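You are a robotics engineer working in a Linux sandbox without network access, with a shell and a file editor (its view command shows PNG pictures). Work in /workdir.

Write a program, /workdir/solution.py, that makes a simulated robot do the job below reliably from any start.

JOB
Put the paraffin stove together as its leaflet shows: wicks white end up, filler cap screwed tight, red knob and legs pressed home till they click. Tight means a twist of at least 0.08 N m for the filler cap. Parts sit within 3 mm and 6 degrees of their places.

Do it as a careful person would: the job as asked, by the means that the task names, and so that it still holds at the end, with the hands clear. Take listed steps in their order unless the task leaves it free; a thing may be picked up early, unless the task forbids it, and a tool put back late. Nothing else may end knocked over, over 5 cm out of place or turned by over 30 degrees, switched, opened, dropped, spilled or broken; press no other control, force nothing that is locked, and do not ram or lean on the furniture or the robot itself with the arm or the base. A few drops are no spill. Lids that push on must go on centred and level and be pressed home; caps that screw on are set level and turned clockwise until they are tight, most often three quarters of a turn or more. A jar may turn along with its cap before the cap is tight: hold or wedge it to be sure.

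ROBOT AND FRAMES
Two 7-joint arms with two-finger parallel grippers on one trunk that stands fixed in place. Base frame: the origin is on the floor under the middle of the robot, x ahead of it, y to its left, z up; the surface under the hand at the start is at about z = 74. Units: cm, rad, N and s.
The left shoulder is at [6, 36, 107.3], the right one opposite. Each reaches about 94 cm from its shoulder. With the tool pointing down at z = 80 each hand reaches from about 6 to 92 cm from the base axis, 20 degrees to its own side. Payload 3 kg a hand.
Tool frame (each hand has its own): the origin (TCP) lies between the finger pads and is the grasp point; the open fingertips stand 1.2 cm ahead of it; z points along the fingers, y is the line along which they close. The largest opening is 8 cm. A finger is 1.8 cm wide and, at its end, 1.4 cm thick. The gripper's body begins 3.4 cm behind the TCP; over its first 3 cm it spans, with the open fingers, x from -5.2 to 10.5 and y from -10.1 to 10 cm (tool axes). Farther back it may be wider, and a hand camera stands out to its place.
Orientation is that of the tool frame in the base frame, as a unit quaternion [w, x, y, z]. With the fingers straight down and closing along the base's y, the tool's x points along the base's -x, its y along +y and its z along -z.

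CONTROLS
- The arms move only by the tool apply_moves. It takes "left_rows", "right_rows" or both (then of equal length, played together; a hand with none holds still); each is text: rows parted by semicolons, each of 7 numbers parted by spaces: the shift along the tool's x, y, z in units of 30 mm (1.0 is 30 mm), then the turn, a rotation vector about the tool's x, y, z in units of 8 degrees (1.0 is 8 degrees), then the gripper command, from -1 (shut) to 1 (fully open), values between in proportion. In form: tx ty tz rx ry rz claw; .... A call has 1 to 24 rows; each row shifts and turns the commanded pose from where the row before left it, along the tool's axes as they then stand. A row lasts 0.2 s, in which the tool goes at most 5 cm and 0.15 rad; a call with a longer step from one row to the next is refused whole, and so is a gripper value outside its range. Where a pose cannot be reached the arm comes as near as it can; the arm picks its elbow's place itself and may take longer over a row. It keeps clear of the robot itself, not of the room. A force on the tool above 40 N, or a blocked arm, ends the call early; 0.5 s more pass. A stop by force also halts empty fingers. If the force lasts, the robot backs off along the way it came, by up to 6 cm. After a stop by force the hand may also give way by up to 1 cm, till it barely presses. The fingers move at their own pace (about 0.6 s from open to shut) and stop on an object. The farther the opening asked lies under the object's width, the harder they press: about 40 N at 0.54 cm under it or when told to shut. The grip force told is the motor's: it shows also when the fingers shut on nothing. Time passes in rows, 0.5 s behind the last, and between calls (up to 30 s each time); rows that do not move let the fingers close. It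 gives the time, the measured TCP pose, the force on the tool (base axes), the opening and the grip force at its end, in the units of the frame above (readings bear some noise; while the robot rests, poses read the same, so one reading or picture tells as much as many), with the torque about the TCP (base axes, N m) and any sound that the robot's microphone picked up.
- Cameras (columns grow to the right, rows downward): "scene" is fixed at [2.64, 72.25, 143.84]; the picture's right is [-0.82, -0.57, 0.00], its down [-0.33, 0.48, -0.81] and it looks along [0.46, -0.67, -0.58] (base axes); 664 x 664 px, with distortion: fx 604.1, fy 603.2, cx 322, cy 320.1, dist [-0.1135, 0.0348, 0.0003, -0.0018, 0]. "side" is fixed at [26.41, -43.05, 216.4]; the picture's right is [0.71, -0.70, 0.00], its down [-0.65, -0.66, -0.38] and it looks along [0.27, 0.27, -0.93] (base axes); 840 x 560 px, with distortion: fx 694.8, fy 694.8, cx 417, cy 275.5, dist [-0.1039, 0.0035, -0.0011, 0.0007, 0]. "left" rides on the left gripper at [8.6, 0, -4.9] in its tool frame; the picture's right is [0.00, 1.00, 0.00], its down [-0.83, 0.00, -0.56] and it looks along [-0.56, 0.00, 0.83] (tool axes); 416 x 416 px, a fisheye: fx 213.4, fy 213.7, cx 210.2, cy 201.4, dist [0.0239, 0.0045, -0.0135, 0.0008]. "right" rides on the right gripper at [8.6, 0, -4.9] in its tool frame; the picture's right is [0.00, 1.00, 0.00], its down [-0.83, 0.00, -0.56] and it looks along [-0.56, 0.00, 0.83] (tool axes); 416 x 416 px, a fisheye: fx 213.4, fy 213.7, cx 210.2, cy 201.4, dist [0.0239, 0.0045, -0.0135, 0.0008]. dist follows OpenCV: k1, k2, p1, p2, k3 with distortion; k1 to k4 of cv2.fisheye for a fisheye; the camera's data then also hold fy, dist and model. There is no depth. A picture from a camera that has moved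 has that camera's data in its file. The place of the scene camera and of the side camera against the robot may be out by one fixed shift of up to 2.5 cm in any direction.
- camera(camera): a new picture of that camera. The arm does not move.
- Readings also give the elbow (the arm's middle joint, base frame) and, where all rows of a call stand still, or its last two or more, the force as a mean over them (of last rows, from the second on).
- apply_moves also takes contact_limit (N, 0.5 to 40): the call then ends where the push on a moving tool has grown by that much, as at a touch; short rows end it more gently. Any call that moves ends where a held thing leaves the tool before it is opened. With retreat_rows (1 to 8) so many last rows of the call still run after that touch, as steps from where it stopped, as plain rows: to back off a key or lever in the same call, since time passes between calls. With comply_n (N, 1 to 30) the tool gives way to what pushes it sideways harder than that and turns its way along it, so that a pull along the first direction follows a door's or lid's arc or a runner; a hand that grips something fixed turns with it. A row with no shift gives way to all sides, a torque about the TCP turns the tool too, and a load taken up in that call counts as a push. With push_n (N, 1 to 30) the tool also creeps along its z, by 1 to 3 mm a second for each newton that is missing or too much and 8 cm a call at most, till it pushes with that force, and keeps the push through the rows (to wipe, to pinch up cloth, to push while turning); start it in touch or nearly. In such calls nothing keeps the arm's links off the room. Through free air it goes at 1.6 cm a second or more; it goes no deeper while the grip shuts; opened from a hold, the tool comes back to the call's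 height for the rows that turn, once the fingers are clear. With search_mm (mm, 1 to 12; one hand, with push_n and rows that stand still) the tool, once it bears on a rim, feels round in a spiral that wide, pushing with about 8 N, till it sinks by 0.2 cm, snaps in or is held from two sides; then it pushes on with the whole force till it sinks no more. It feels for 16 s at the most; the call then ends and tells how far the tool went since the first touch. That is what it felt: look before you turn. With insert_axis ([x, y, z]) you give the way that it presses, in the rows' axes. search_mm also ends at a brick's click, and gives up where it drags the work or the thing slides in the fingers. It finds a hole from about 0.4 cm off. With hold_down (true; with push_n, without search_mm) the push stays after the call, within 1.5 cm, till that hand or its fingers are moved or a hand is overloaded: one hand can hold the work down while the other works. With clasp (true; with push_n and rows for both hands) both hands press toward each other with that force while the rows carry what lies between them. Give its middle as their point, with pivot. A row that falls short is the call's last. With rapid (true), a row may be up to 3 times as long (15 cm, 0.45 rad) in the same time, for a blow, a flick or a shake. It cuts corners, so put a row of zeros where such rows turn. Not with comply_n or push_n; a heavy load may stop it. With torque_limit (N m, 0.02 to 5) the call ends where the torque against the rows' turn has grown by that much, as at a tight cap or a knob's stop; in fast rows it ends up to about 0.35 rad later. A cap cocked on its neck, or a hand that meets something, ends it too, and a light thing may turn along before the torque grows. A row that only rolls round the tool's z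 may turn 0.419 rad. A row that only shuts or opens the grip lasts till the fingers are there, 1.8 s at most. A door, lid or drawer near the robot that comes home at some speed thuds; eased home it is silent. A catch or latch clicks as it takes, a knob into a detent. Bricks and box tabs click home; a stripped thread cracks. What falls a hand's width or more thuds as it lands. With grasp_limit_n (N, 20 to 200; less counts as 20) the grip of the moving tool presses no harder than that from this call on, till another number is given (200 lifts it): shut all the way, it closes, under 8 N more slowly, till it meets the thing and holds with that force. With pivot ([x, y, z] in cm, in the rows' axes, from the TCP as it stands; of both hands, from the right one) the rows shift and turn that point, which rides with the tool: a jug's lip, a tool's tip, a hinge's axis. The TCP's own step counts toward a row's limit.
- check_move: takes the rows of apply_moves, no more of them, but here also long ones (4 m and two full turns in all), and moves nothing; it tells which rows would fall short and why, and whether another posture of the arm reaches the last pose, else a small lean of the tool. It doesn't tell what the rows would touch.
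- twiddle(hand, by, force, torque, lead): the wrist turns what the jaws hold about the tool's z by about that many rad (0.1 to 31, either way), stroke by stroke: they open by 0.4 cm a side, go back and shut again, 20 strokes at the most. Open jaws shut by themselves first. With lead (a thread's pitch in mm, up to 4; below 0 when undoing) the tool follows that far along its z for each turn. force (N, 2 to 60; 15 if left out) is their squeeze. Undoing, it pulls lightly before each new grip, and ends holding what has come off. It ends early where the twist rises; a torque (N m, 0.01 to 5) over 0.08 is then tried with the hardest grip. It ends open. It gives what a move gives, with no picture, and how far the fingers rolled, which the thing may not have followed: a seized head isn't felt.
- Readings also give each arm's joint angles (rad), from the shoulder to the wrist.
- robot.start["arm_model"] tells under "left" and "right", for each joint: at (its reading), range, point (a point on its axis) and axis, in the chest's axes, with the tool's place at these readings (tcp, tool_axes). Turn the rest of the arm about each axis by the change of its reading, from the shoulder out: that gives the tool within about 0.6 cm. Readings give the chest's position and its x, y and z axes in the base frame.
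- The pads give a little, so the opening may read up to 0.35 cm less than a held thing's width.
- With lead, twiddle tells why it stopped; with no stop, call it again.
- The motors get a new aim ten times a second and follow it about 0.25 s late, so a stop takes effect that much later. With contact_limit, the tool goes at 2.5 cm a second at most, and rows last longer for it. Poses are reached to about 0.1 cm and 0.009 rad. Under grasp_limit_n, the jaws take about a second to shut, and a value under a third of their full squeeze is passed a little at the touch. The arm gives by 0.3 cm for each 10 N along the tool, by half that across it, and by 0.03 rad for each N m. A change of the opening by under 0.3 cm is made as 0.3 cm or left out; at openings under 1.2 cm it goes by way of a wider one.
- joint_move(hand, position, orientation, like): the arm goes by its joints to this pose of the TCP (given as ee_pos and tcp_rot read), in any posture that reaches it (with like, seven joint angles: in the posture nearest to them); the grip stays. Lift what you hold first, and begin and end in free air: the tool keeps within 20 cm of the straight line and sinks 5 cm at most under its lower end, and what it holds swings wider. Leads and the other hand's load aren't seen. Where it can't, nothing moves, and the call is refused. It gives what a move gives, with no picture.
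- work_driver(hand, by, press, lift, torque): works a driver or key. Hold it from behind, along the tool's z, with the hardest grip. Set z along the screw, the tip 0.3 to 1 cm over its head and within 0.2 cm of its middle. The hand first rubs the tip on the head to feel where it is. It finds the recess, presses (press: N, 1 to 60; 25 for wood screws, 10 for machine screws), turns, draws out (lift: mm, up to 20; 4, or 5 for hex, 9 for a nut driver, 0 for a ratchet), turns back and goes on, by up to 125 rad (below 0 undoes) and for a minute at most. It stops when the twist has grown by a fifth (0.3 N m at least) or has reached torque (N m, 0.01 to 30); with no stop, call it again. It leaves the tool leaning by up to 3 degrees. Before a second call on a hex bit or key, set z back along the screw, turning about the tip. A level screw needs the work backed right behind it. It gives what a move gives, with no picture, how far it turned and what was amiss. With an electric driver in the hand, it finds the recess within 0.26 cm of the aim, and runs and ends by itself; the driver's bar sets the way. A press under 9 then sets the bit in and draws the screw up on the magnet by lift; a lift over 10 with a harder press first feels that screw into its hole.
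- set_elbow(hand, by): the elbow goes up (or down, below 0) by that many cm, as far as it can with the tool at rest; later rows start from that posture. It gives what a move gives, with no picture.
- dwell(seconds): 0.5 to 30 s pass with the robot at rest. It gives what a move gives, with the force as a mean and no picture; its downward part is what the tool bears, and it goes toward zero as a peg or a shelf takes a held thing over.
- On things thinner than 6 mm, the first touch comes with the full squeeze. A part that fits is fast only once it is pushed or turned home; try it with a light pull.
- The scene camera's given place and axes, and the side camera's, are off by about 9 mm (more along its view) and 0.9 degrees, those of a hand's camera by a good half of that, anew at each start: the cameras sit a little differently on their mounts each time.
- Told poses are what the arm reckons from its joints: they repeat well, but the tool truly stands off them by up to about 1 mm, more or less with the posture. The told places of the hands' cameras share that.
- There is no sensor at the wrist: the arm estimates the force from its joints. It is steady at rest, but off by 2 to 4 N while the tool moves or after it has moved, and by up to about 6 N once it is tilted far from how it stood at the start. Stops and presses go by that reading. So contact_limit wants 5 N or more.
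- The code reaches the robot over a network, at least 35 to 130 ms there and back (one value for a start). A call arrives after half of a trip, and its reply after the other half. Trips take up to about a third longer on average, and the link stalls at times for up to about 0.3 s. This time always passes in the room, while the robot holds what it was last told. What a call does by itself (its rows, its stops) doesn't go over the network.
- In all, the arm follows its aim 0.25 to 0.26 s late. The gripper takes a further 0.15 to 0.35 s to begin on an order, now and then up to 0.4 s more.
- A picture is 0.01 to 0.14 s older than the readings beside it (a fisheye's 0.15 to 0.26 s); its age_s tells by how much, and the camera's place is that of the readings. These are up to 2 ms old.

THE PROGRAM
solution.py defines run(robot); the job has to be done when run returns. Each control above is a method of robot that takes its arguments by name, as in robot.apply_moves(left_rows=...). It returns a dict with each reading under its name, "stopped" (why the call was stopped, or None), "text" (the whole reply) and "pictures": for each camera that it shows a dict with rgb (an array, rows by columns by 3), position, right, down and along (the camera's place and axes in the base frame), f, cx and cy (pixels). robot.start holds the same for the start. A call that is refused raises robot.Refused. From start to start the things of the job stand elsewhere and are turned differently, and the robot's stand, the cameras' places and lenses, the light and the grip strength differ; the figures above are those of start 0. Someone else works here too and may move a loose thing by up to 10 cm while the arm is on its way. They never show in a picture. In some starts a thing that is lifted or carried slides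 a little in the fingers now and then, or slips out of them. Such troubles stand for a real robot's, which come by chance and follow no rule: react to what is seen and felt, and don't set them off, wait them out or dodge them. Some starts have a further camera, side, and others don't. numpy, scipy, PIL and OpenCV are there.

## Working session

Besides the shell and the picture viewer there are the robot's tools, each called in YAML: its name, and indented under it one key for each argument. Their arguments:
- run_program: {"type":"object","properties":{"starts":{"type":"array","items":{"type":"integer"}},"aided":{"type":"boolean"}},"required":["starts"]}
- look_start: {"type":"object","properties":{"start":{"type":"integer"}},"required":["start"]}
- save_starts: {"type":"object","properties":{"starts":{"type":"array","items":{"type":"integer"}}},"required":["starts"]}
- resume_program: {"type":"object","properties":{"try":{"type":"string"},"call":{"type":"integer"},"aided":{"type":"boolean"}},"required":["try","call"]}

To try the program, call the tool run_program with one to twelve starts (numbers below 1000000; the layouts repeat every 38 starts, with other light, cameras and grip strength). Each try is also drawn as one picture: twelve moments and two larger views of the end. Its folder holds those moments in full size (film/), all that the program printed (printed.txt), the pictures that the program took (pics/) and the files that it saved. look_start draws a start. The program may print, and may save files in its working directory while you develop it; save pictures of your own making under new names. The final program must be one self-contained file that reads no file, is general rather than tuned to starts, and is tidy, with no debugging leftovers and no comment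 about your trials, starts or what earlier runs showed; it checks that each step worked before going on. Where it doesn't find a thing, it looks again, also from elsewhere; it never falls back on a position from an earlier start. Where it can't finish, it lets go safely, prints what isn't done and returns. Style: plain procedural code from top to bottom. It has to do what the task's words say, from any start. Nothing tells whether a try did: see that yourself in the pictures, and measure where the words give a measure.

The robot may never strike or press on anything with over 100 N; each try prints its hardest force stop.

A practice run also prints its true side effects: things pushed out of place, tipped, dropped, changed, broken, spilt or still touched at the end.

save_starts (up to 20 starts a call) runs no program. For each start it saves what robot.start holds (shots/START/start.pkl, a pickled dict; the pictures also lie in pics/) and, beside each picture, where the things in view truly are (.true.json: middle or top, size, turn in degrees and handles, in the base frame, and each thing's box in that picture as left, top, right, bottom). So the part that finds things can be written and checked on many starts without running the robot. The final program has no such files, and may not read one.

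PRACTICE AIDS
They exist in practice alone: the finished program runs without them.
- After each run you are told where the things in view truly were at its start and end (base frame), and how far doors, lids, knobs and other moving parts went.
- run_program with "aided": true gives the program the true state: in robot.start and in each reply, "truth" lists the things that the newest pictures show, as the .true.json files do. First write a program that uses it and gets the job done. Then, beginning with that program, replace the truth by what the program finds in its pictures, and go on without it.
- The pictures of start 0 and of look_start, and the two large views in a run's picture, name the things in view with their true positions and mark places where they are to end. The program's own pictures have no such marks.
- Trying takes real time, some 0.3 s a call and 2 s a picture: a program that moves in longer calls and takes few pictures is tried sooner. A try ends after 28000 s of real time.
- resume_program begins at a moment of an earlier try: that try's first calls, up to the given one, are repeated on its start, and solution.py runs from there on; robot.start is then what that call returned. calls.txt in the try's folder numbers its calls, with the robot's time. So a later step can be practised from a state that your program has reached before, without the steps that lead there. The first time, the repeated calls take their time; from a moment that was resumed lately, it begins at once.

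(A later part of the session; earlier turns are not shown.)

```bash
cd /workdir && python3 sm.py 035 | head -150; wc -l src/*.py solution.py
```

```text
== 035_start13 done 1
  181 p28 filler: home [-0.05 0.15 -0.08] 0.013 0.77 0.0
  388 p37 red kn: NOTE stop [-0.03 0.14 0.95] [ 2.8 0.8 -2. ] stopped in row 4 (ri 69.3
  392 p37 red kn: TROUBLE (('red knob', 0),) the right hand did not get to its place
  456 p47 red kn: TROUBLE (('red knob', 0),) the left hand did not get to its place left hand out of reach, approached as far as the arm can: row 1 (row 1: the arm would meet the robot's b
  553 p61 red kn: NOTE stop [-0.13 0.08 0.96] [1.1 2.2 0.2] stopped in row 4 (ri 69.0
  558 p61 red kn: TROUBLE (('red knob', 0),) the right hand did not get to its place
  660 p75 red kn: NOTE stop [-0.05 0.06 1.11] [ 2.3 1.9 -0.3] stopped in row 3 (ri 68.7
  665 p75 red kn: TROUBLE (('red knob', 0),) the right hand did not get to its place
  725 p85 red kn: TROUBLE (('red knob', 0),) the left hand did not get to its place left hand out of reach, approached as far as the arm can: row 1 (row 1: the arm would meet the robot's b
== 035_start21 done 17
  168 p28 filler: home [-0.01 -0.01 -0.01] 0.014 0.77 0.0
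  931 p106 leg: TROUBLE (('leg', 0),) the left hand did not get to its place left hand out of reach, approached as far as the arm can: row 24 (row 24: joint 1 at its end (1 is at the sho
== 035_start22 done 17
  179 p28 filler: home [ 0.01 0.03 -0.05] 0.006 0.82 0.0
  812 p85 inner : TROUBLE (('inner sleeve', 0),) stopped in row 4 (right hand): the held thing left the tool; the commanded pose is now the measured one
  888 p99 inner : end -1 0.0 0.164 0.4
  888 p99 inner : end -1 8.6 0.242 0.0
  898 p100 inner : end 1 0.0 0.548 0.0
  898 p100 inner : end 1 8.6 0.281 0.38
  898 p100 inner : PLAN ('inner sleeve', 0) right cost 2.06 src [ 42.73 -31.16 76.83] tilt 1.57 grip [0.71 0. 7.56] lean 1.10 yaws 1.25 2.52 stretch 34.4 65.7
  1024 p117 heat s: pick heat shield [ 66.05 -29.8 75.02] shift [ 0.07 -0.01 -0. ] 0.4
  1041 p119 heat s: held [-0.04 -0.01 0.69] [ 0. -0.04 -0.01] 0.81
  1049 p119 heat s: spy over [([61.9, 14.6, 88.2], 0)] thought [62.07 14.81 87.58] [([62.0, 14.8, 79.1], 174.0)]
  1167 p131 leg: home [-0.02 -0.02 0.26] 0.002 0.79 0.0
  1258 p140 pan su: TROUBLE (('pan support', 0),) stopped in row 7 (left hand): the held thing left the tool; the commanded pose is now the measured one
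  1369 p158 pan su: tank [62.02 14.78 75.21] shift [-0. 0.01 -0. ] 0.0003 0.49
== 035_start24 done 17
  167 p28 filler: home [ 0.01 -0.01 -0.05] 0.023 0.79 0.0
== 035_start25 done 17
  118 p23 rest: PLAN ('rest', array([48.72, -3.54, 75.2 ])) left cost 6.62 src [48.23 47.6 74.74] tilt 0.55 grip [0. 0. 1.75] lean 0.50 yaws 0.30 -2.27 stretch 35.5 51.2
  240 p32 filler: home [-0. -0.02 -0.04] 0.009 0.81 0.0
  912 p97 outer : pick outer sleeve [ 70.93 -10.69 75.2 ] shift [-0.21 0.63 -0. ] 0.06
  912 p97 outer : TROUBLE (('outer sleeve', 0),) the outer sleeve is not where it was
  1007 p111 outer : TROUBLE (('outer sleeve', 0),) stopped in row 4 (right hand): the held thing left the tool; the commanded pose is now the measured one
  1078 p125 outer : pick outer sleeve [ 56.28 -11.24 75.61] shift [-0.06 0.11 0. ] 0.35
  1094 p127 outer : held [ 0.02 0. -0.43] [-0.02 -0.01 0.01] 0.39
  1102 p127 outer : spy over [([59.0, 8.1, 87.6], 4)] thought [58.97 8.11 87.01] [([59.0, 8.1, 79.1], -94.0)]
  1152 p135 heat s: held [-0.05 -0.04 0.32] [-0.02 0.01 -0.01] 0.68
  1159 p135 heat s: spy over [([58.9, 8.0, 88.1], 1)] thought [59.07 8.03 87.63] [([59.1, 8.1, 79.1], -94.0)]
  1395 p160 pan su: tank [59.03 8.17 75.2 ] shift [ 0.01 0.04 -0.02] 0.0009 0.49
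   126 src/a_head.py
   141 src/b_motion.py
    39 src/base0.py
   289 src/c_camera.py
   103 src/d_tank.py
    46 src/dbg.py
    25 src/e1.py
     8 src/e10.py
    27 src/e11.py
     6 src/e12.py
     8 src/e13.py
    29 src/e2.py
    30 src/e3.py
    17 src/e4.py
    25 src/e5.py
    39 src/e6.py
    19 src/e7.py
    13 src/e8.py
    24 src/e9.py
   134 src/e_parts.py
   209 src/f_find.py
   157 src/g_room.py
   193 src/h_plan.py
   138 src/i_look.py
   448 src/j_work.py
  1984 solution.py
  4277 total
```

```bash
cd /workdir && cat src/a_head.py src/b_motion.py
```

```text
"""Puts the wick stove together in the order of its leaflet. Lengths are in cm, angles in rad."""
import math

import cv2
import numpy as np
from scipy.ndimage import map_coordinates
from scipy.spatial.transform import Rotation

UP = np.array([0.0, 0.0, 1.0])
EYE = np.eye(3)
DOWN = np.diag([-1.0, 1.0, -1.0])
SIDE = {'left': 1.0, 'right': -1.0}
OTHER = {'left': 'right', 'right': 'left'}
TABLE, BOARD, RACK = 74.0, 75.2, 76.4
BOARD_HALF = (16.45, 42.9)
CRUISE = 88.5
LENS = np.array([8.6, 0.0, -4.9])
FAR = 1e3
CELL = 0.3
STROKE = math.pi / 3
THIRD = 2 * math.pi / 3
WOOD = np.array([0.40, 0.35, 0.25])

# Places on the tank: radius, bearing in degrees and height above its foot.
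MIDDLE = (0.0, 0.0, 0.0)
NECK = (10.2, -40.0, 6.4)
SPINDLE = (10.2, -140.0, 6.8)
TUBES = [(3.9, 22.5 + 45.0 * k, 7.8) for k in range(8)]
SOCKETS = [(9.2, 30.0 + 120.0 * k, 7.2) for k in range(3)]

# Weights of red, green and blue. Wood comes to about zero in 'red' and 'brass'; grey and white are below zero in 'brass'.
TINTS = {'light': np.array([1.0, 1.0, 1.0]), 'green': np.array([-3.0, 3.0, 0.0]), 'red': np.array([3.0, -6.0, 3.0]),
         'brass': np.array([0.0, 3.0, -4.2]), 'blue': np.array([0.0, 0.0, 3.0])}

state = {}


class Trouble(Exception):
    """A step went wrong and has to be begun again."""


# ---------------------------------------------------------------- geometry

def vec(*values):
    return np.array(values, float)


def norm(v):
    return float(np.linalg.norm(v))


def unit(v):
    return np.asarray(v, float) / (norm(v) + 1e-12)


def turn(w):
    return Rotation.from_rotvec(w).as_matrix()


def turn_of(R):
    return Rotation.from_matrix(R).as_rotvec()


def swing(a, b):
    """The shortest rotation that takes direction a to direction b."""
    axis = np.cross(a, b)
    if norm(axis) < 1e-9:
        axis = np.cross(a, [0.6, 0.8, 0.0])
    return turn(unit(axis) * angle(a, b))


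def angle(a, b):
    return math.acos(np.clip(unit(a) @ unit(b), -1.0, 1.0))


def wrap(a):
    return (a + math.pi) % (2 * math.pi) - math.pi


def flat(a):
    return vec(math.cos(a), math.sin(a), 0.0)


def bearing(v):
    return math.atan2(v[1], v[0])


def at_height(p, z):
    return vec(p[0], p[1], z)


def spun(a):
    return np.array([[math.cos(a), -math.sin(a), 0.0], [math.sin(a), math.cos(a), 0.0], [0.0, 0.0, 1.0]])


def upright(yaw):
    """Fingers straight down, the camera looking along the given bearing."""
    return spun(yaw) @ DOWN


def compose(outer, inner):
    return outer[0] + outer[1] @ inner[0], outer[1] @ inner[1]


def inverse(pose):
    return -pose[1].T @ pose[0], pose[1].T


def raised(pose, by):
    return pose[0] + UP * by, pose[1]


def pointing(axis):
    """A frame with z along the axis and y level."""
    return spun(bearing(axis)) @ turn([0.0, angle(UP, axis), 0.0])


def polar(place):
    return place[0] * flat(math.radians(place[1])) + UP * place[2]


def on_tank(place):
    p, R = state['tank']
    return p + R @ polar(place)


# ---------------------------------------------------------------- moving
# A pose is a pair of a position and a rotation matrix.

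def call(name, **arguments):
    try:
        state['reading'] = getattr(state['robot'], name)(**arguments)
    except state['robot'].Refused as refusal:
        raise Trouble(str(refusal))
    state['heard'] += ' ' + str(state['reading'].get('heard') or '')
    return state['reading']


def read(hand, name):
    return np.array(state['reading'][hand + '_' + name], float)


def tool(hand):
    w, x, y, z = read(hand, 'tcp_rot')
    return read(hand, 'ee_pos'), Rotation.from_quat([x, y, z, w]).as_matrix()


def shoulder(hand):
    return vec(6.0, 36.0 * SIDE[hand], 107.3)


def easy_yaw(hand, p):
    """The yaw in the middle of the wrist's range."""
    return bearing(p - shoulder(hand)) - 0.8 * SIDE[hand]


def wrist(hand, pose):
    p, R = pose
    behind_hand = p - 20.7 * R[:, 2]
    way = shoulder(hand) - behind_hand
    return behind_hand + 8.8 * unit(way - (way @ R[:, 2]) * R[:, 2])


def stretch(hand, pose):
    return norm(wrist(hand, pose) - shoulder(hand))


def bend(hand, pose):
    """How far the tool is bent down from the line of the forearm, with the elbow up."""
    way, z = wrist(hand, pose) - shoulder(hand), pose[1][:, 2]
    at_wrist = math.acos(np.clip((39.3 ** 2 - 32.7 ** 2 + way @ way) / (2 * 39.3 * norm(way)), -1.0, 1.0))
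    return math.pi - angle(UP, way) - at_wrist - 0.21 - math.atan2(z @ flat(bearing(way)), -z[2])


def yaw_and_lean(hand, pose):
    """Splits an orientation into a yaw within the wrist's range and a lean from the vertical."""
    p, R = pose
    lean = swing(-UP, R[:, 2])
    return easy_yaw(hand, p) + wrap(bearing(-(lean.T @ R)[:, 0]) - easy_yaw(hand, p)), turn_of(lean)


def between(hand, start, end, step, sweep=0.145):
    """The poses of a straight move, in steps no longer than step and sweep."""
    (yaw0, lean0), (yaw1, lean1) = yaw_and_lean(hand, start), yaw_and_lean(hand, end)
    if abs(wrap(yaw1 - yaw0)) < 0.3:
        yaw1 = yaw0 + wrap(yaw1 - yaw0)
    count = max(1, math.ceil(max(norm(end[0] - start[0]) / step, (abs(yaw1 - yaw0) + norm(lean1 - lean0)) / sweep)))
    return [(start[0] + (end[0] - start[0]) * t, turn(lean0 + (lean1 - lean0) * t) @ upright(yaw0 + (yaw1 - yaw0) * t))
            for t in np.arange(1, count + 1) / count]


def rows_through(hand, poses, step, sweep=0.145):
    path = [tool(hand)]
    for pose in poses:
        path += between(hand, path[-1], pose, step, sweep)
    return [np.r_[R0.T @ (p1 - p0) / 3.0, turn_of(R0.T @ R1) / math.radians(8)]
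            for (p0, R0), (p1, R1) in zip(path, path[1:])]


def as_text(hand, rows):
    claw = state['jaws'][hand] / 4.0 - 1.0
    return '; '.join(' '.join('%.5f' % v for v in [*row, claw]) for row in rows)


def play(hand, rows, **options):
    for k in range(0, len(rows), 24):
        reply = call('apply_moves', **{hand + '_rows': as_text(hand, rows[k:k + 24])}, **options)
        if reply['stopped'] or 'out of reach' in reply['text']:
            break
    return reply


def still(count):
    return [np.zeros(6)] * count


def in_reach(hand, poses):
    rows = rows_through(hand, poses, 200.0, 1.1)
    try:
        return 'every row is in reach' in state['robot'].check_move(**{hand + '_rows': as_text(hand, rows)})['text']
    except state['robot'].Refused:
        return False


def touch(hand, pose, step, limit):
    """Moves until the push on the tool has grown by the limit; tells whether it has."""
    stopped = play(hand, rows_through(hand, [pose], step) + still(2), contact_limit=limit)['stopped']
    if stopped and 'left the tool' in stopped:
        raise Trouble(stopped)
    return bool(stopped)


def misses(hand, pose):
    p, R = tool(hand)
    return max(norm(p - pose[0]), 10 * norm(turn_of(R.T @ pose[1])))


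def move(hand, *poses, step=4.0, **options):
    """Goes through the poses in straight lines."""
    for way in (poses, poses[-1:]):
        stopped = play(hand, rows_through(hand, way, step) + still(2), **options)['stopped']
        if stopped:
            raise Trouble(stopped)
        if misses(hand, poses[-1]) < 0.6:
            return
        if misses(hand, poses[-1]) > 2.0:
            break
    raise Trouble('the %s hand did not get to its place' % hand)


def lower(hand, pose, step, limit):
    """Goes down to a pose, feeling for things in the way; a first stop may be the arm's own friction."""
    if touch(hand, pose, step, limit):
        note('NOTE stop', tool(hand)[0] - pose[0], read(hand, 'ft_force'), state['reading']['stopped'][:20], round(stretch(hand, pose), 1))
        move(hand, raised(tool(hand), 0.5), step=0.5)
        move(hand, pose, step=0.3, contact_limit=25)
        note('NOTE then', tool(hand)[0] - pose[0], read(hand, 'ft_force'))
    elif misses(hand, pose) > 0.6:
        raise Trouble('the %s hand did not get down to its place' % hand)


def jaws(hand, width):
    state['jaws'][hand] = float(np.clip(width, 0.0, 8.0))
    play(hand, still(4))
    return float(read(hand, 'opening'))
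```

```bash
cd /workdir && cat src/g_room.py src/h_plan.py
```

```text
# ---------------------------------------------------------------- room to move
# A solid is a row of numbers: its foot, its axes, its length, its inner and outer radius and its two half widths.

def solid(pose, length, outer=FAR, inner=-FAR, half=(FAR, FAR)):
    return np.r_[pose[0], pose[1].ravel(), length, inner, outer, half]


def solids_of(name, pose):
    part = PARTS[name]
    if name != 'pan support':
        return [solid(pose, part['height'], part['radius'], part['radius'] - part.get('wall', FAR))]
    pieces = [solid(pose, 1.75, part['radius'], part['radius'] - part['wall'])]
    for k in range(3):
        fin = (k + 0.5) * THIRD
        pieces.append(solid(compose(pose, (9.2 * flat(k * THIRD), EYE)), 1.2, 1.1))
        pieces.append(solid(compose(pose, (6.7 * flat(fin), spun(fin))), part['height'], half=(3.7, 0.2)))
    return pieces


def room(*without):
    """Everything that is known to stand on the table, apart from the loose parts at the given poses."""
    solids = [solid((UP * (TABLE - 30), EYE), 30.0)]
    if 'board' in state:
        solids.append(solid(raised(state['board'], -5.0), 5.0, half=BOARD_HALF))
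        solids.append(solid(compose(state['leaflet'], (0 * UP, turn([0, 0.56, 0]))), 31.0, half=(1.0, 22.0)))
    if 'tank' in state:
        solids += [solid(state['tank'], height, radius) for radius, height in ((12.0, 5.2), (7.8, 7.0), (2.35, 7.7))]
        for places, radius in ((TUBES, 0.8), (SOCKETS, 1.0), ([NECK], 1.1), ([SPINDLE], 0.5)):
            solids += [solid((at_height(on_tank(place), BOARD), EYE), place[2], radius) for place in places]
    for name, point in state['racks']:
        solids.append(solid((point, state['board'][1]), RACK - BOARD, half=PARTS[name]['rack']))
    for item in state['done']:
        solids += solids_of(item[0], home_of(item))
    for name, poses in state['loose'].items():
        solids += [piece for pose in poses if all(pose is not other for other in without) for piece in solids_of(name, pose)]
    return np.array(solids)


def distances(points, solids):
    """How far each point is from the nearest solid."""
    return each_distance(points, solids).min(0)


def each_distance(points, solids):
    u, v, h = np.moveaxis((points - solids[:, None, :3]) @ solids[:, 3:12].reshape(-1, 3, 3), -1, 0)
    length, inner, outer, a, b = solids[:, 12:].T[..., None]
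    r = np.hypot(u, v)
    return np.maximum.reduce([inner - r, r - outer, np.abs(u) - a, np.abs(v) - b, -h, h - length])


def block(*bounds):
    """Points on a box's faces, so close together that no leg fits between them."""
    points = corners(*[np.linspace(low, high, math.ceil((high - low) / 1.3) + 1) for low, high in bounds])
    return points[np.isclose(points[:, :, None], bounds).any((1, 2))]


FINGER = np.array([[x, share * np.interp(z, [-2.3, -0.5], [2.7, 1.4]), z] for x in (-0.9, 0.0, 0.9)
                   for share in (0.0, 0.5, 1.0) for z in (1.2, 0.6, 0.0, -0.5, -1.1, -1.7, -2.3, -2.9)])
BODY = np.vstack([block((-2, 2), (-10.3, 10.3), (-11.1, -3.4)), block((-3.2, 3.2), (-5, 5), (-11.1, -6)),
                  block((-5.25, -3), (-1.6, 1.6), (-8.1, -4.2)), block((7.2, 11), (-1.9, 1.9), (-8.2, -4.6)),
                  block((3.2, 7.1), (-1.3, 1.3), (-9.2, -6.6))])
BALLS = np.array([[0, 0, -12, 4.9], [0, 0, -16, 4.9], [0, 0, -21, 5.5], [0, 6.5, -13, 3.0], [0, -6.5, -13, 3.0]])


def fingers(gap):
    return np.vstack([(FINGER + [0, gap / 2, 0]) * [1, side, 1] for side in (-1, 1)])


def placed(pose, points):
    return pose[0] + points @ pose[1].T


def body_room(hand, pose, solids):
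    """The least distance of the hand's body and the wrist from the solids."""
    balls = np.vstack([placed(pose, BALLS[:, :3]), wrist(hand, pose)])
    least = (distances(balls, solids) - [*BALLS[:, 3], 7.0]).min()
    near = each_distance(placed(pose, BODY[::16]), solids).min(1) < 7.5
    return min(least, distances(placed(pose, BODY), solids[near]).min() if near.any() else 3.0)


def hull_of(name):
    """Points on a part's rims and sides, in its own frame."""
    radius, height = PARTS[name]['radius'], PARTS[name]['height']
    return np.vstack([circle(UP * z, radius, 6 + int(2 * radius))[0] for z in np.linspace(0, height, 4)])


def carried(hand):
    """The fingers and what they hold, as points in the tool's frame."""
    points = fingers(max(state['jaws'][hand], float(read(hand, 'opening'))))
    return np.vstack([points, placed(state['held'][1], hull_of(state['held'][0]))]) if state['held'] else points


def route(hand, start, end, points, solids):
    """The corners of a way up, across and down that keeps clear of the solids."""
    def is_clear(pose):
        below = placed(pose, np.vstack([points, BODY]))[:, 2].min() < CRUISE
        return not below and distances(placed(pose, points), solids).min() > 2.0 and body_room(hand, pose, solids) > 2.0

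    for z in np.arange(CRUISE + 1.5, 125.0, 1.5):
        first, last = (raised(pose, max(0.0, z - pose[0][2])) for pose in (start, end))
        if all(is_clear(pose) for pose in [first] + between(hand, first, last, 2.5, 0.25)):
            break
    return [first, first, last, last, end]


def go(hand, pose):
    """Goes over everything that is known; on the way down it stops at anything that is not."""
    way = route(hand, tool(hand), pose, carried(hand), room())
    move(hand, *way[:-1], step=3.0 if state['held'] else 4.5)
    if way[-2][0][2] > pose[0][2] + 0.01:
        lower(hand, pose, 1.5, 16)


def use(hand):
    """Takes the other hand out of the way and gives this one its plain posture if it has wound itself up."""
    if norm(tool(OTHER[hand])[0] - rest_pose(OTHER[hand])[0]) > 3.0:
        park(OTHER[hand])
    state['hand'] = hand
    if wound_up(hand) > 1.2 and not state['held']:
        park(hand)


def wound_up(hand):
    return abs(read(hand, 'joint angles')[2])


def park(hand):
    """Brings the hand well away from the work, in the arm's plain posture."""
    p, R = rest_pose(hand)
    go(hand, (p, R))
    plain = [0.65 * SIDE[hand], -0.8, 0.0, 2.4, 0.0, 1.6, 0.65 * SIDE[hand]]
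    if np.abs(read(hand, 'joint angles') - plain)[:3].max() > 0.7:
        call('joint_move', hand=hand, position=list(p), orientation=[0.0, 0.0, 1.0, 0.0], like=plain)
        note('untwist', read(hand, 'joint angles'), tool(hand)[0], state['reading']['stopped'])


def rest_pose(hand):
    return vec(32.0, 56.0 * SIDE[hand], 122.0), DOWN


def nearer_hand(point):
    return min(SIDE, key=lambda hand: norm(point - shoulder(hand)))


def view(hand, pose):
    """Takes a picture from the pose, or from the nearest one that is free and in reach."""
    solids = room()
    for _ in range(60):
        if stretch(hand, pose) > 69.0:
            pose = pose[0] + unit(at_height(shoulder(hand) - pose[0], 0.0)), pose[1]
        elif min(distances(placed(pose, carried(hand)), solids).min(), body_room(hand, pose, solids)) < 2.5:
            pose = raised(pose, 1.0)
    use(hand)
    go(hand, pose)
    return look(hand)


# ---------------------------------------------------------------- choosing a grip
# A grip is the tool's pose in the frame of the part; the tool may lean about the line along which the fingers close.

def grip_of(beside, height, lean, back):
    R = DOWN @ turn([0.0, lean, 0.0])
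    return vec(*beside, height) - back * R[:, 2], R


def shallowness(name, height, lying):
    """A cost for grips that take in less of a part than the best one does, or in which a lying leg would sag."""
    short = abs(height - (7.0 if lying and name == 'leg' else PARTS[name]['grips'][0]))
    return short + 4.0 * short ** 2 * (name in SQUAT)


def grips_for(name, source, target):
    """The ways to hold a part, as (cost, beside, height, lean, back), the cheapest first."""
    part = PARTS[name]
    lying = [tilt_of(pose) > 1.0 for pose in (source, target)]
    heights, backs = part['grips'], (0.0, 0.25, 0.5, 0.8) if any(lying) or name in SQUAT else (0.0,)
    if any(lying) and name in RACKED:
        heights, backs = part['level_grips'], (0.0, 0.5, 0.9, 1.1, 1.2, 1.3, 1.4, 1.5, 1.6, 1.68)
    if all(lying):
        heights = [part['height'] / 2 + shift for shift in ((0.0, -1.3, 1.0) if name in RACKED else (0.0,))]
        leans = [(2.0 * abs(lean), math.pi / 2 + lean) for lean in (0.0, -0.3, 0.3, -0.6, 0.6)]
    elif any(lying):
        leans = [(0.0, lean) for lean in (0.8, 0.95, 1.1, 1.3)] + [(0.0, 0.6)] * lying[1]
    else:
        leans = [(2.0 * lean, lean) for lean in [0.0, 0.15, 0.3, 0.5] + [0.7, 0.9] * (name in RACKED)]
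    return sorted({(cost + shallowness(name, height + back, any(lying)) + 0.1 * j, beside, height, sign * lean, back)
                   for cost, lean in leans for sign in (-1, 1) for height in heights
                   for j, beside in enumerate(part.get('beside', [(0, 0)])) for back in backs
                   if (back - 1.2) * abs(math.tan(lean)) <= 0.5})


def pose_cost(hand, pose, gap, solids, own):
    """How awkward a pose is; the fingers, open by gap, have to get there from above past the part's own solids."""
    if pose[1][2, 2] > -0.22 or abs(pose[1][2, 1]) > 0.65 or not 25.0 < stretch(hand, pose) < 71.3:
        return math.inf
    twist = abs(yaw_and_lean(hand, pose)[0] - easy_yaw(hand, pose[0]))
    if twist > 2.5 or bend(hand, pose) < 0.05:
        return math.inf
    tips = distances(placed(raised(pose, 0.35), fingers(gap)), solids).min() if gap else 1.0
    lowest = distances(placed(pose, fingers(gap)), solids).min() if tips < 0.6 else 0.2
    inside = placed(pose, corners((-0.8, 0.8), np.linspace(-0.5, 0.5, 9) * (gap or 0.0), (0.9,)))
    if lowest < 0.03 or gap and ((distances(inside, solids) < 0.03) & (distances(inside, own) > 0.05)).any():
        return math.inf
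    if gap and distances(np.vstack([placed(raised(pose, 0.7 * k), fingers(gap)) for k in range(1, 5)]), own).min() < 0.15:
        return math.inf
    body, near_part = body_room(hand, pose, solids), body_room(hand, pose, own)
    if body < 0.4 or near_part < 0.25:
        return math.inf
    return (0.25 * max(0.0, stretch(hand, pose) - 67.0) + 2.0 * max(0.0, 0.4 - bend(hand, pose)) + 0.1 * twist ** 2
            + 0.4 * angle(-UP, pose[1][:, 2]) + 3.0 * max(0.0, 0.6 - tips) + 1.5 * max(0.0, 1.5 - body)
            + max(0.0, 0.8 - near_part) + 15.0 * max(0.0, 0.15 - lowest))


def tried_before(pose):
    """A cost for poses like those that have led to trouble with this part."""
    return sum(max(0.0, 1.5 - 2.0 * norm(turn_of(R.T @ pose[1]))) for p, R in state['tried'] if norm(p - pose[0]) < 2.0)


def ways_to_hold(hand, name, pose, grip, gap, solids, sweeps=(0.0,)):
    """The three best turns of a grip about the part's axis, as (cost, pose of the tool)."""
    own = np.array(solids_of(name, pose))
    spins = (np.arange(3) + 0.5) * THIRD if name == 'pan support' else np.arange(36) * math.pi / 18
    if name == 'pan support' and grip[0][0] < 0:
        spins = spins + math.pi
    ways = []
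    for spin in spins:
        poses = [compose((pose[0], pose[1] @ spun(spin - sweep)), grip) for sweep in sweeps]
        ways.append((max(pose_cost(hand, each, gap, solids, own) for each in poses) + tried_before(poses[0]), poses[0]))
    return sorted((way for way in ways if way[0] < math.inf), key=lambda way: way[0])[:3]


def open_gap(name):
    return min(8.0, PARTS[name]['width'] + (3.0 if 'wall' in PARTS[name] else 1.7 if name != 'inner sleeve' else 3.0))


def ways_home(hand, name, home, grip, solids):
    """The walls of the sleeves leave no more room between them than the fingers take."""
    return ways_to_hold(hand, name, home, grip, None if 'wall' in PARTS[name] else PARTS[name]['width'] + 1.0, solids)


def ways_down(hand, name, target, beside, height, lean, back, solids):
    """A squat part may be let go a little short of its resting pose, since it tips the rest of the way."""
    lying = tilt_of(target) > 1.0
    plumb = math.copysign(lying * math.pi / 2, lean)
    for left in (0.0, 0.15, 0.3) + (0.45, 0.62) * (not lying) if name in SQUAT else (0.0,):
        grip = grip_of(beside, height, lean + np.clip(plumb - lean, -left, left), back)
        rest = raised(target, PARTS[name]['radius'] * math.sin(left))
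        ways = ways_to_hold(hand, name, rest, grip, PARTS[name]['width'] + 1.0, solids)
        if ways or left >= abs(plumb - lean):
            return [(cost + 2.0 * left, pose) for cost, pose in ways]
    return []


def plans(name, source, target, final, known=None):
    """Ways to take a part from one pose to another, as (cost, hand, grip, pick pose, put pose), the best first.

    known keeps the ways of picking it up from one call to the next.
    """
    solids, found, known = room(source), [], {} if known is None else known
    if tilt_of(source) > 2.4:
        source, target = flipped(name, source), flipped(name, target)
    for cost, *hold in grips_for(name, source, target):
        grip = grip_of(*hold)
        if len(found) > 12 and cost > min(plan[0] for plan in found):
            break
        for hand in SIDE:
            if (hand, *hold) not in known:
                known[(hand, *hold)] = ways_to_hold(hand, name, source, grip, open_gap(name), solids)
            picks = known[(hand, *hold)]
            if picks:
                puts = ways_home(hand, name, target, grip, solids) if final else ways_down(hand, name, target, *hold, solids)
                found += [(cost + a + b + 0.01 * norm(pick[0] - shoulder(hand)), hand, grip, pick, put)
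                          for a, pick in picks for b, put in puts]
    return sorted(found, key=lambda plan: plan[0])


def way_home(hand, item):
    """The tool's pose for the seat, with the part held as it is."""
    name, inside = state['held']
    grip = inverse(inside)
    if name == 'pan support':
        grip = compose((0 * UP, spun(-bearing(grip[0]))), grip)
    for _, put in ways_home(hand, name, home_of(item), grip, room()):
        if in_reach(hand, [raised(put, PARTS[name]['hover']), put]):
            return put
    raise Trouble('the %s cannot reach its place as it is held' % name)


def hover_over(name, source, pick):
    """The pose over the grip at which the fingers are clear of the part."""
    top = placed(source, hull_of(name))[:, 2].max()
    return raised(pick, top + 2.0 - placed(pick, fingers(open_gap(name)))[:, 2].min())


def workable(name, source, found, hover):
    """The first of the plans whose whole way the arm can go."""
    for plan in found[:40]:
        _, hand, grip, pick, put = plan
        over, load = hover_over(name, source, pick), placed(inverse(grip), hull_of(name))
        way = route(hand, pick, raised(put, hover), np.vstack([fingers(PARTS[name]['width']), load]), room(source))
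        use(hand)
        if in_reach(hand, [raised(over, max(0.0, CRUISE + 3.0 - over[0][2])), pick, *way[1::2], put]):
            return plan
    return None


def free_spots(name, source):
    """Free places on the board that both hands can get at, the best first."""
    part = PARTS[name]
    size = part['radius'] if name in SQUAT or tilt_of(source) < 1.0 else math.hypot(part['radius'], part['height'] / 2)
    xs, ys = (np.arange(size + 2.0 - half, half - size - 2.0, 1.5) for half in BOARD_HALF)
    points = placed(state['board'], corners(xs, ys, (1.0,)))
    space = distances(points, room(source)[2:]) - size
    far = np.max([np.linalg.norm(points - shoulder(hand), axis=1) for hand in SIDE], 0)
    scores = np.minimum(space, 6.0) - 0.3 * np.maximum(far, 70.0) - 0.02 * np.linalg.norm(points - source[0], axis=1)
    spots = []
    for k in np.argsort(-scores):
        if space[k] > 1.2 and len(spots) < 12 and all(norm(points[k] - spot) > 6.0 for spot in spots):
            spots.append(points[k])
    return [at_height(spot, BOARD) for spot in spots]


def leads_on(item, target, spots):
    """Tells whether a part that rests at the target can be taken to the stove or, if squat and lying, stood up."""
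    name, known = item[0], {}
    if name in SQUAT and tilt_of(target) > 1.0:
        return any(plans(name, target, (spot, EYE), False, known) for spot in spots[:4])
    return any(plan[0] < 9.0 for plan in plans(name, target, home_of(item), True))


def plan_rest(item, source):
    """A plan that sets the part down on the board, on its way to the stove, and its pose there."""
    name, spots, known = item[0], free_spots(item[0], source), {}
    standing = [[(spot, EYE)] for spot in spots]
    lying = [[lying_pose(name, spot, k * math.pi / 6) for k in range(12)] for spot in spots]
    if tilt_of(source) > 2.4:
        choices = lying + [[flipped(name, (spot, EYE))] for spot in spots if norm(spot - source[0]) > 8.0]
    elif tilt_of(source) > 1.0 or name in RACKED:
        choices = standing * (name in SQUAT) + lying
    else:
        choices = standing
    for targets in choices:
        options = [(plans(name, source, target, False, known), target) for target in targets]
        for found, target in sorted((option for option in options if option[0]), key=lambda option: option[0][0][0]):
            plan = (tilt_of(source) > 2.4 or leads_on(item, target, spots)) and workable(name, source, found, 3.0)
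            if plan:
                return [(plan, target)]
    return []
```

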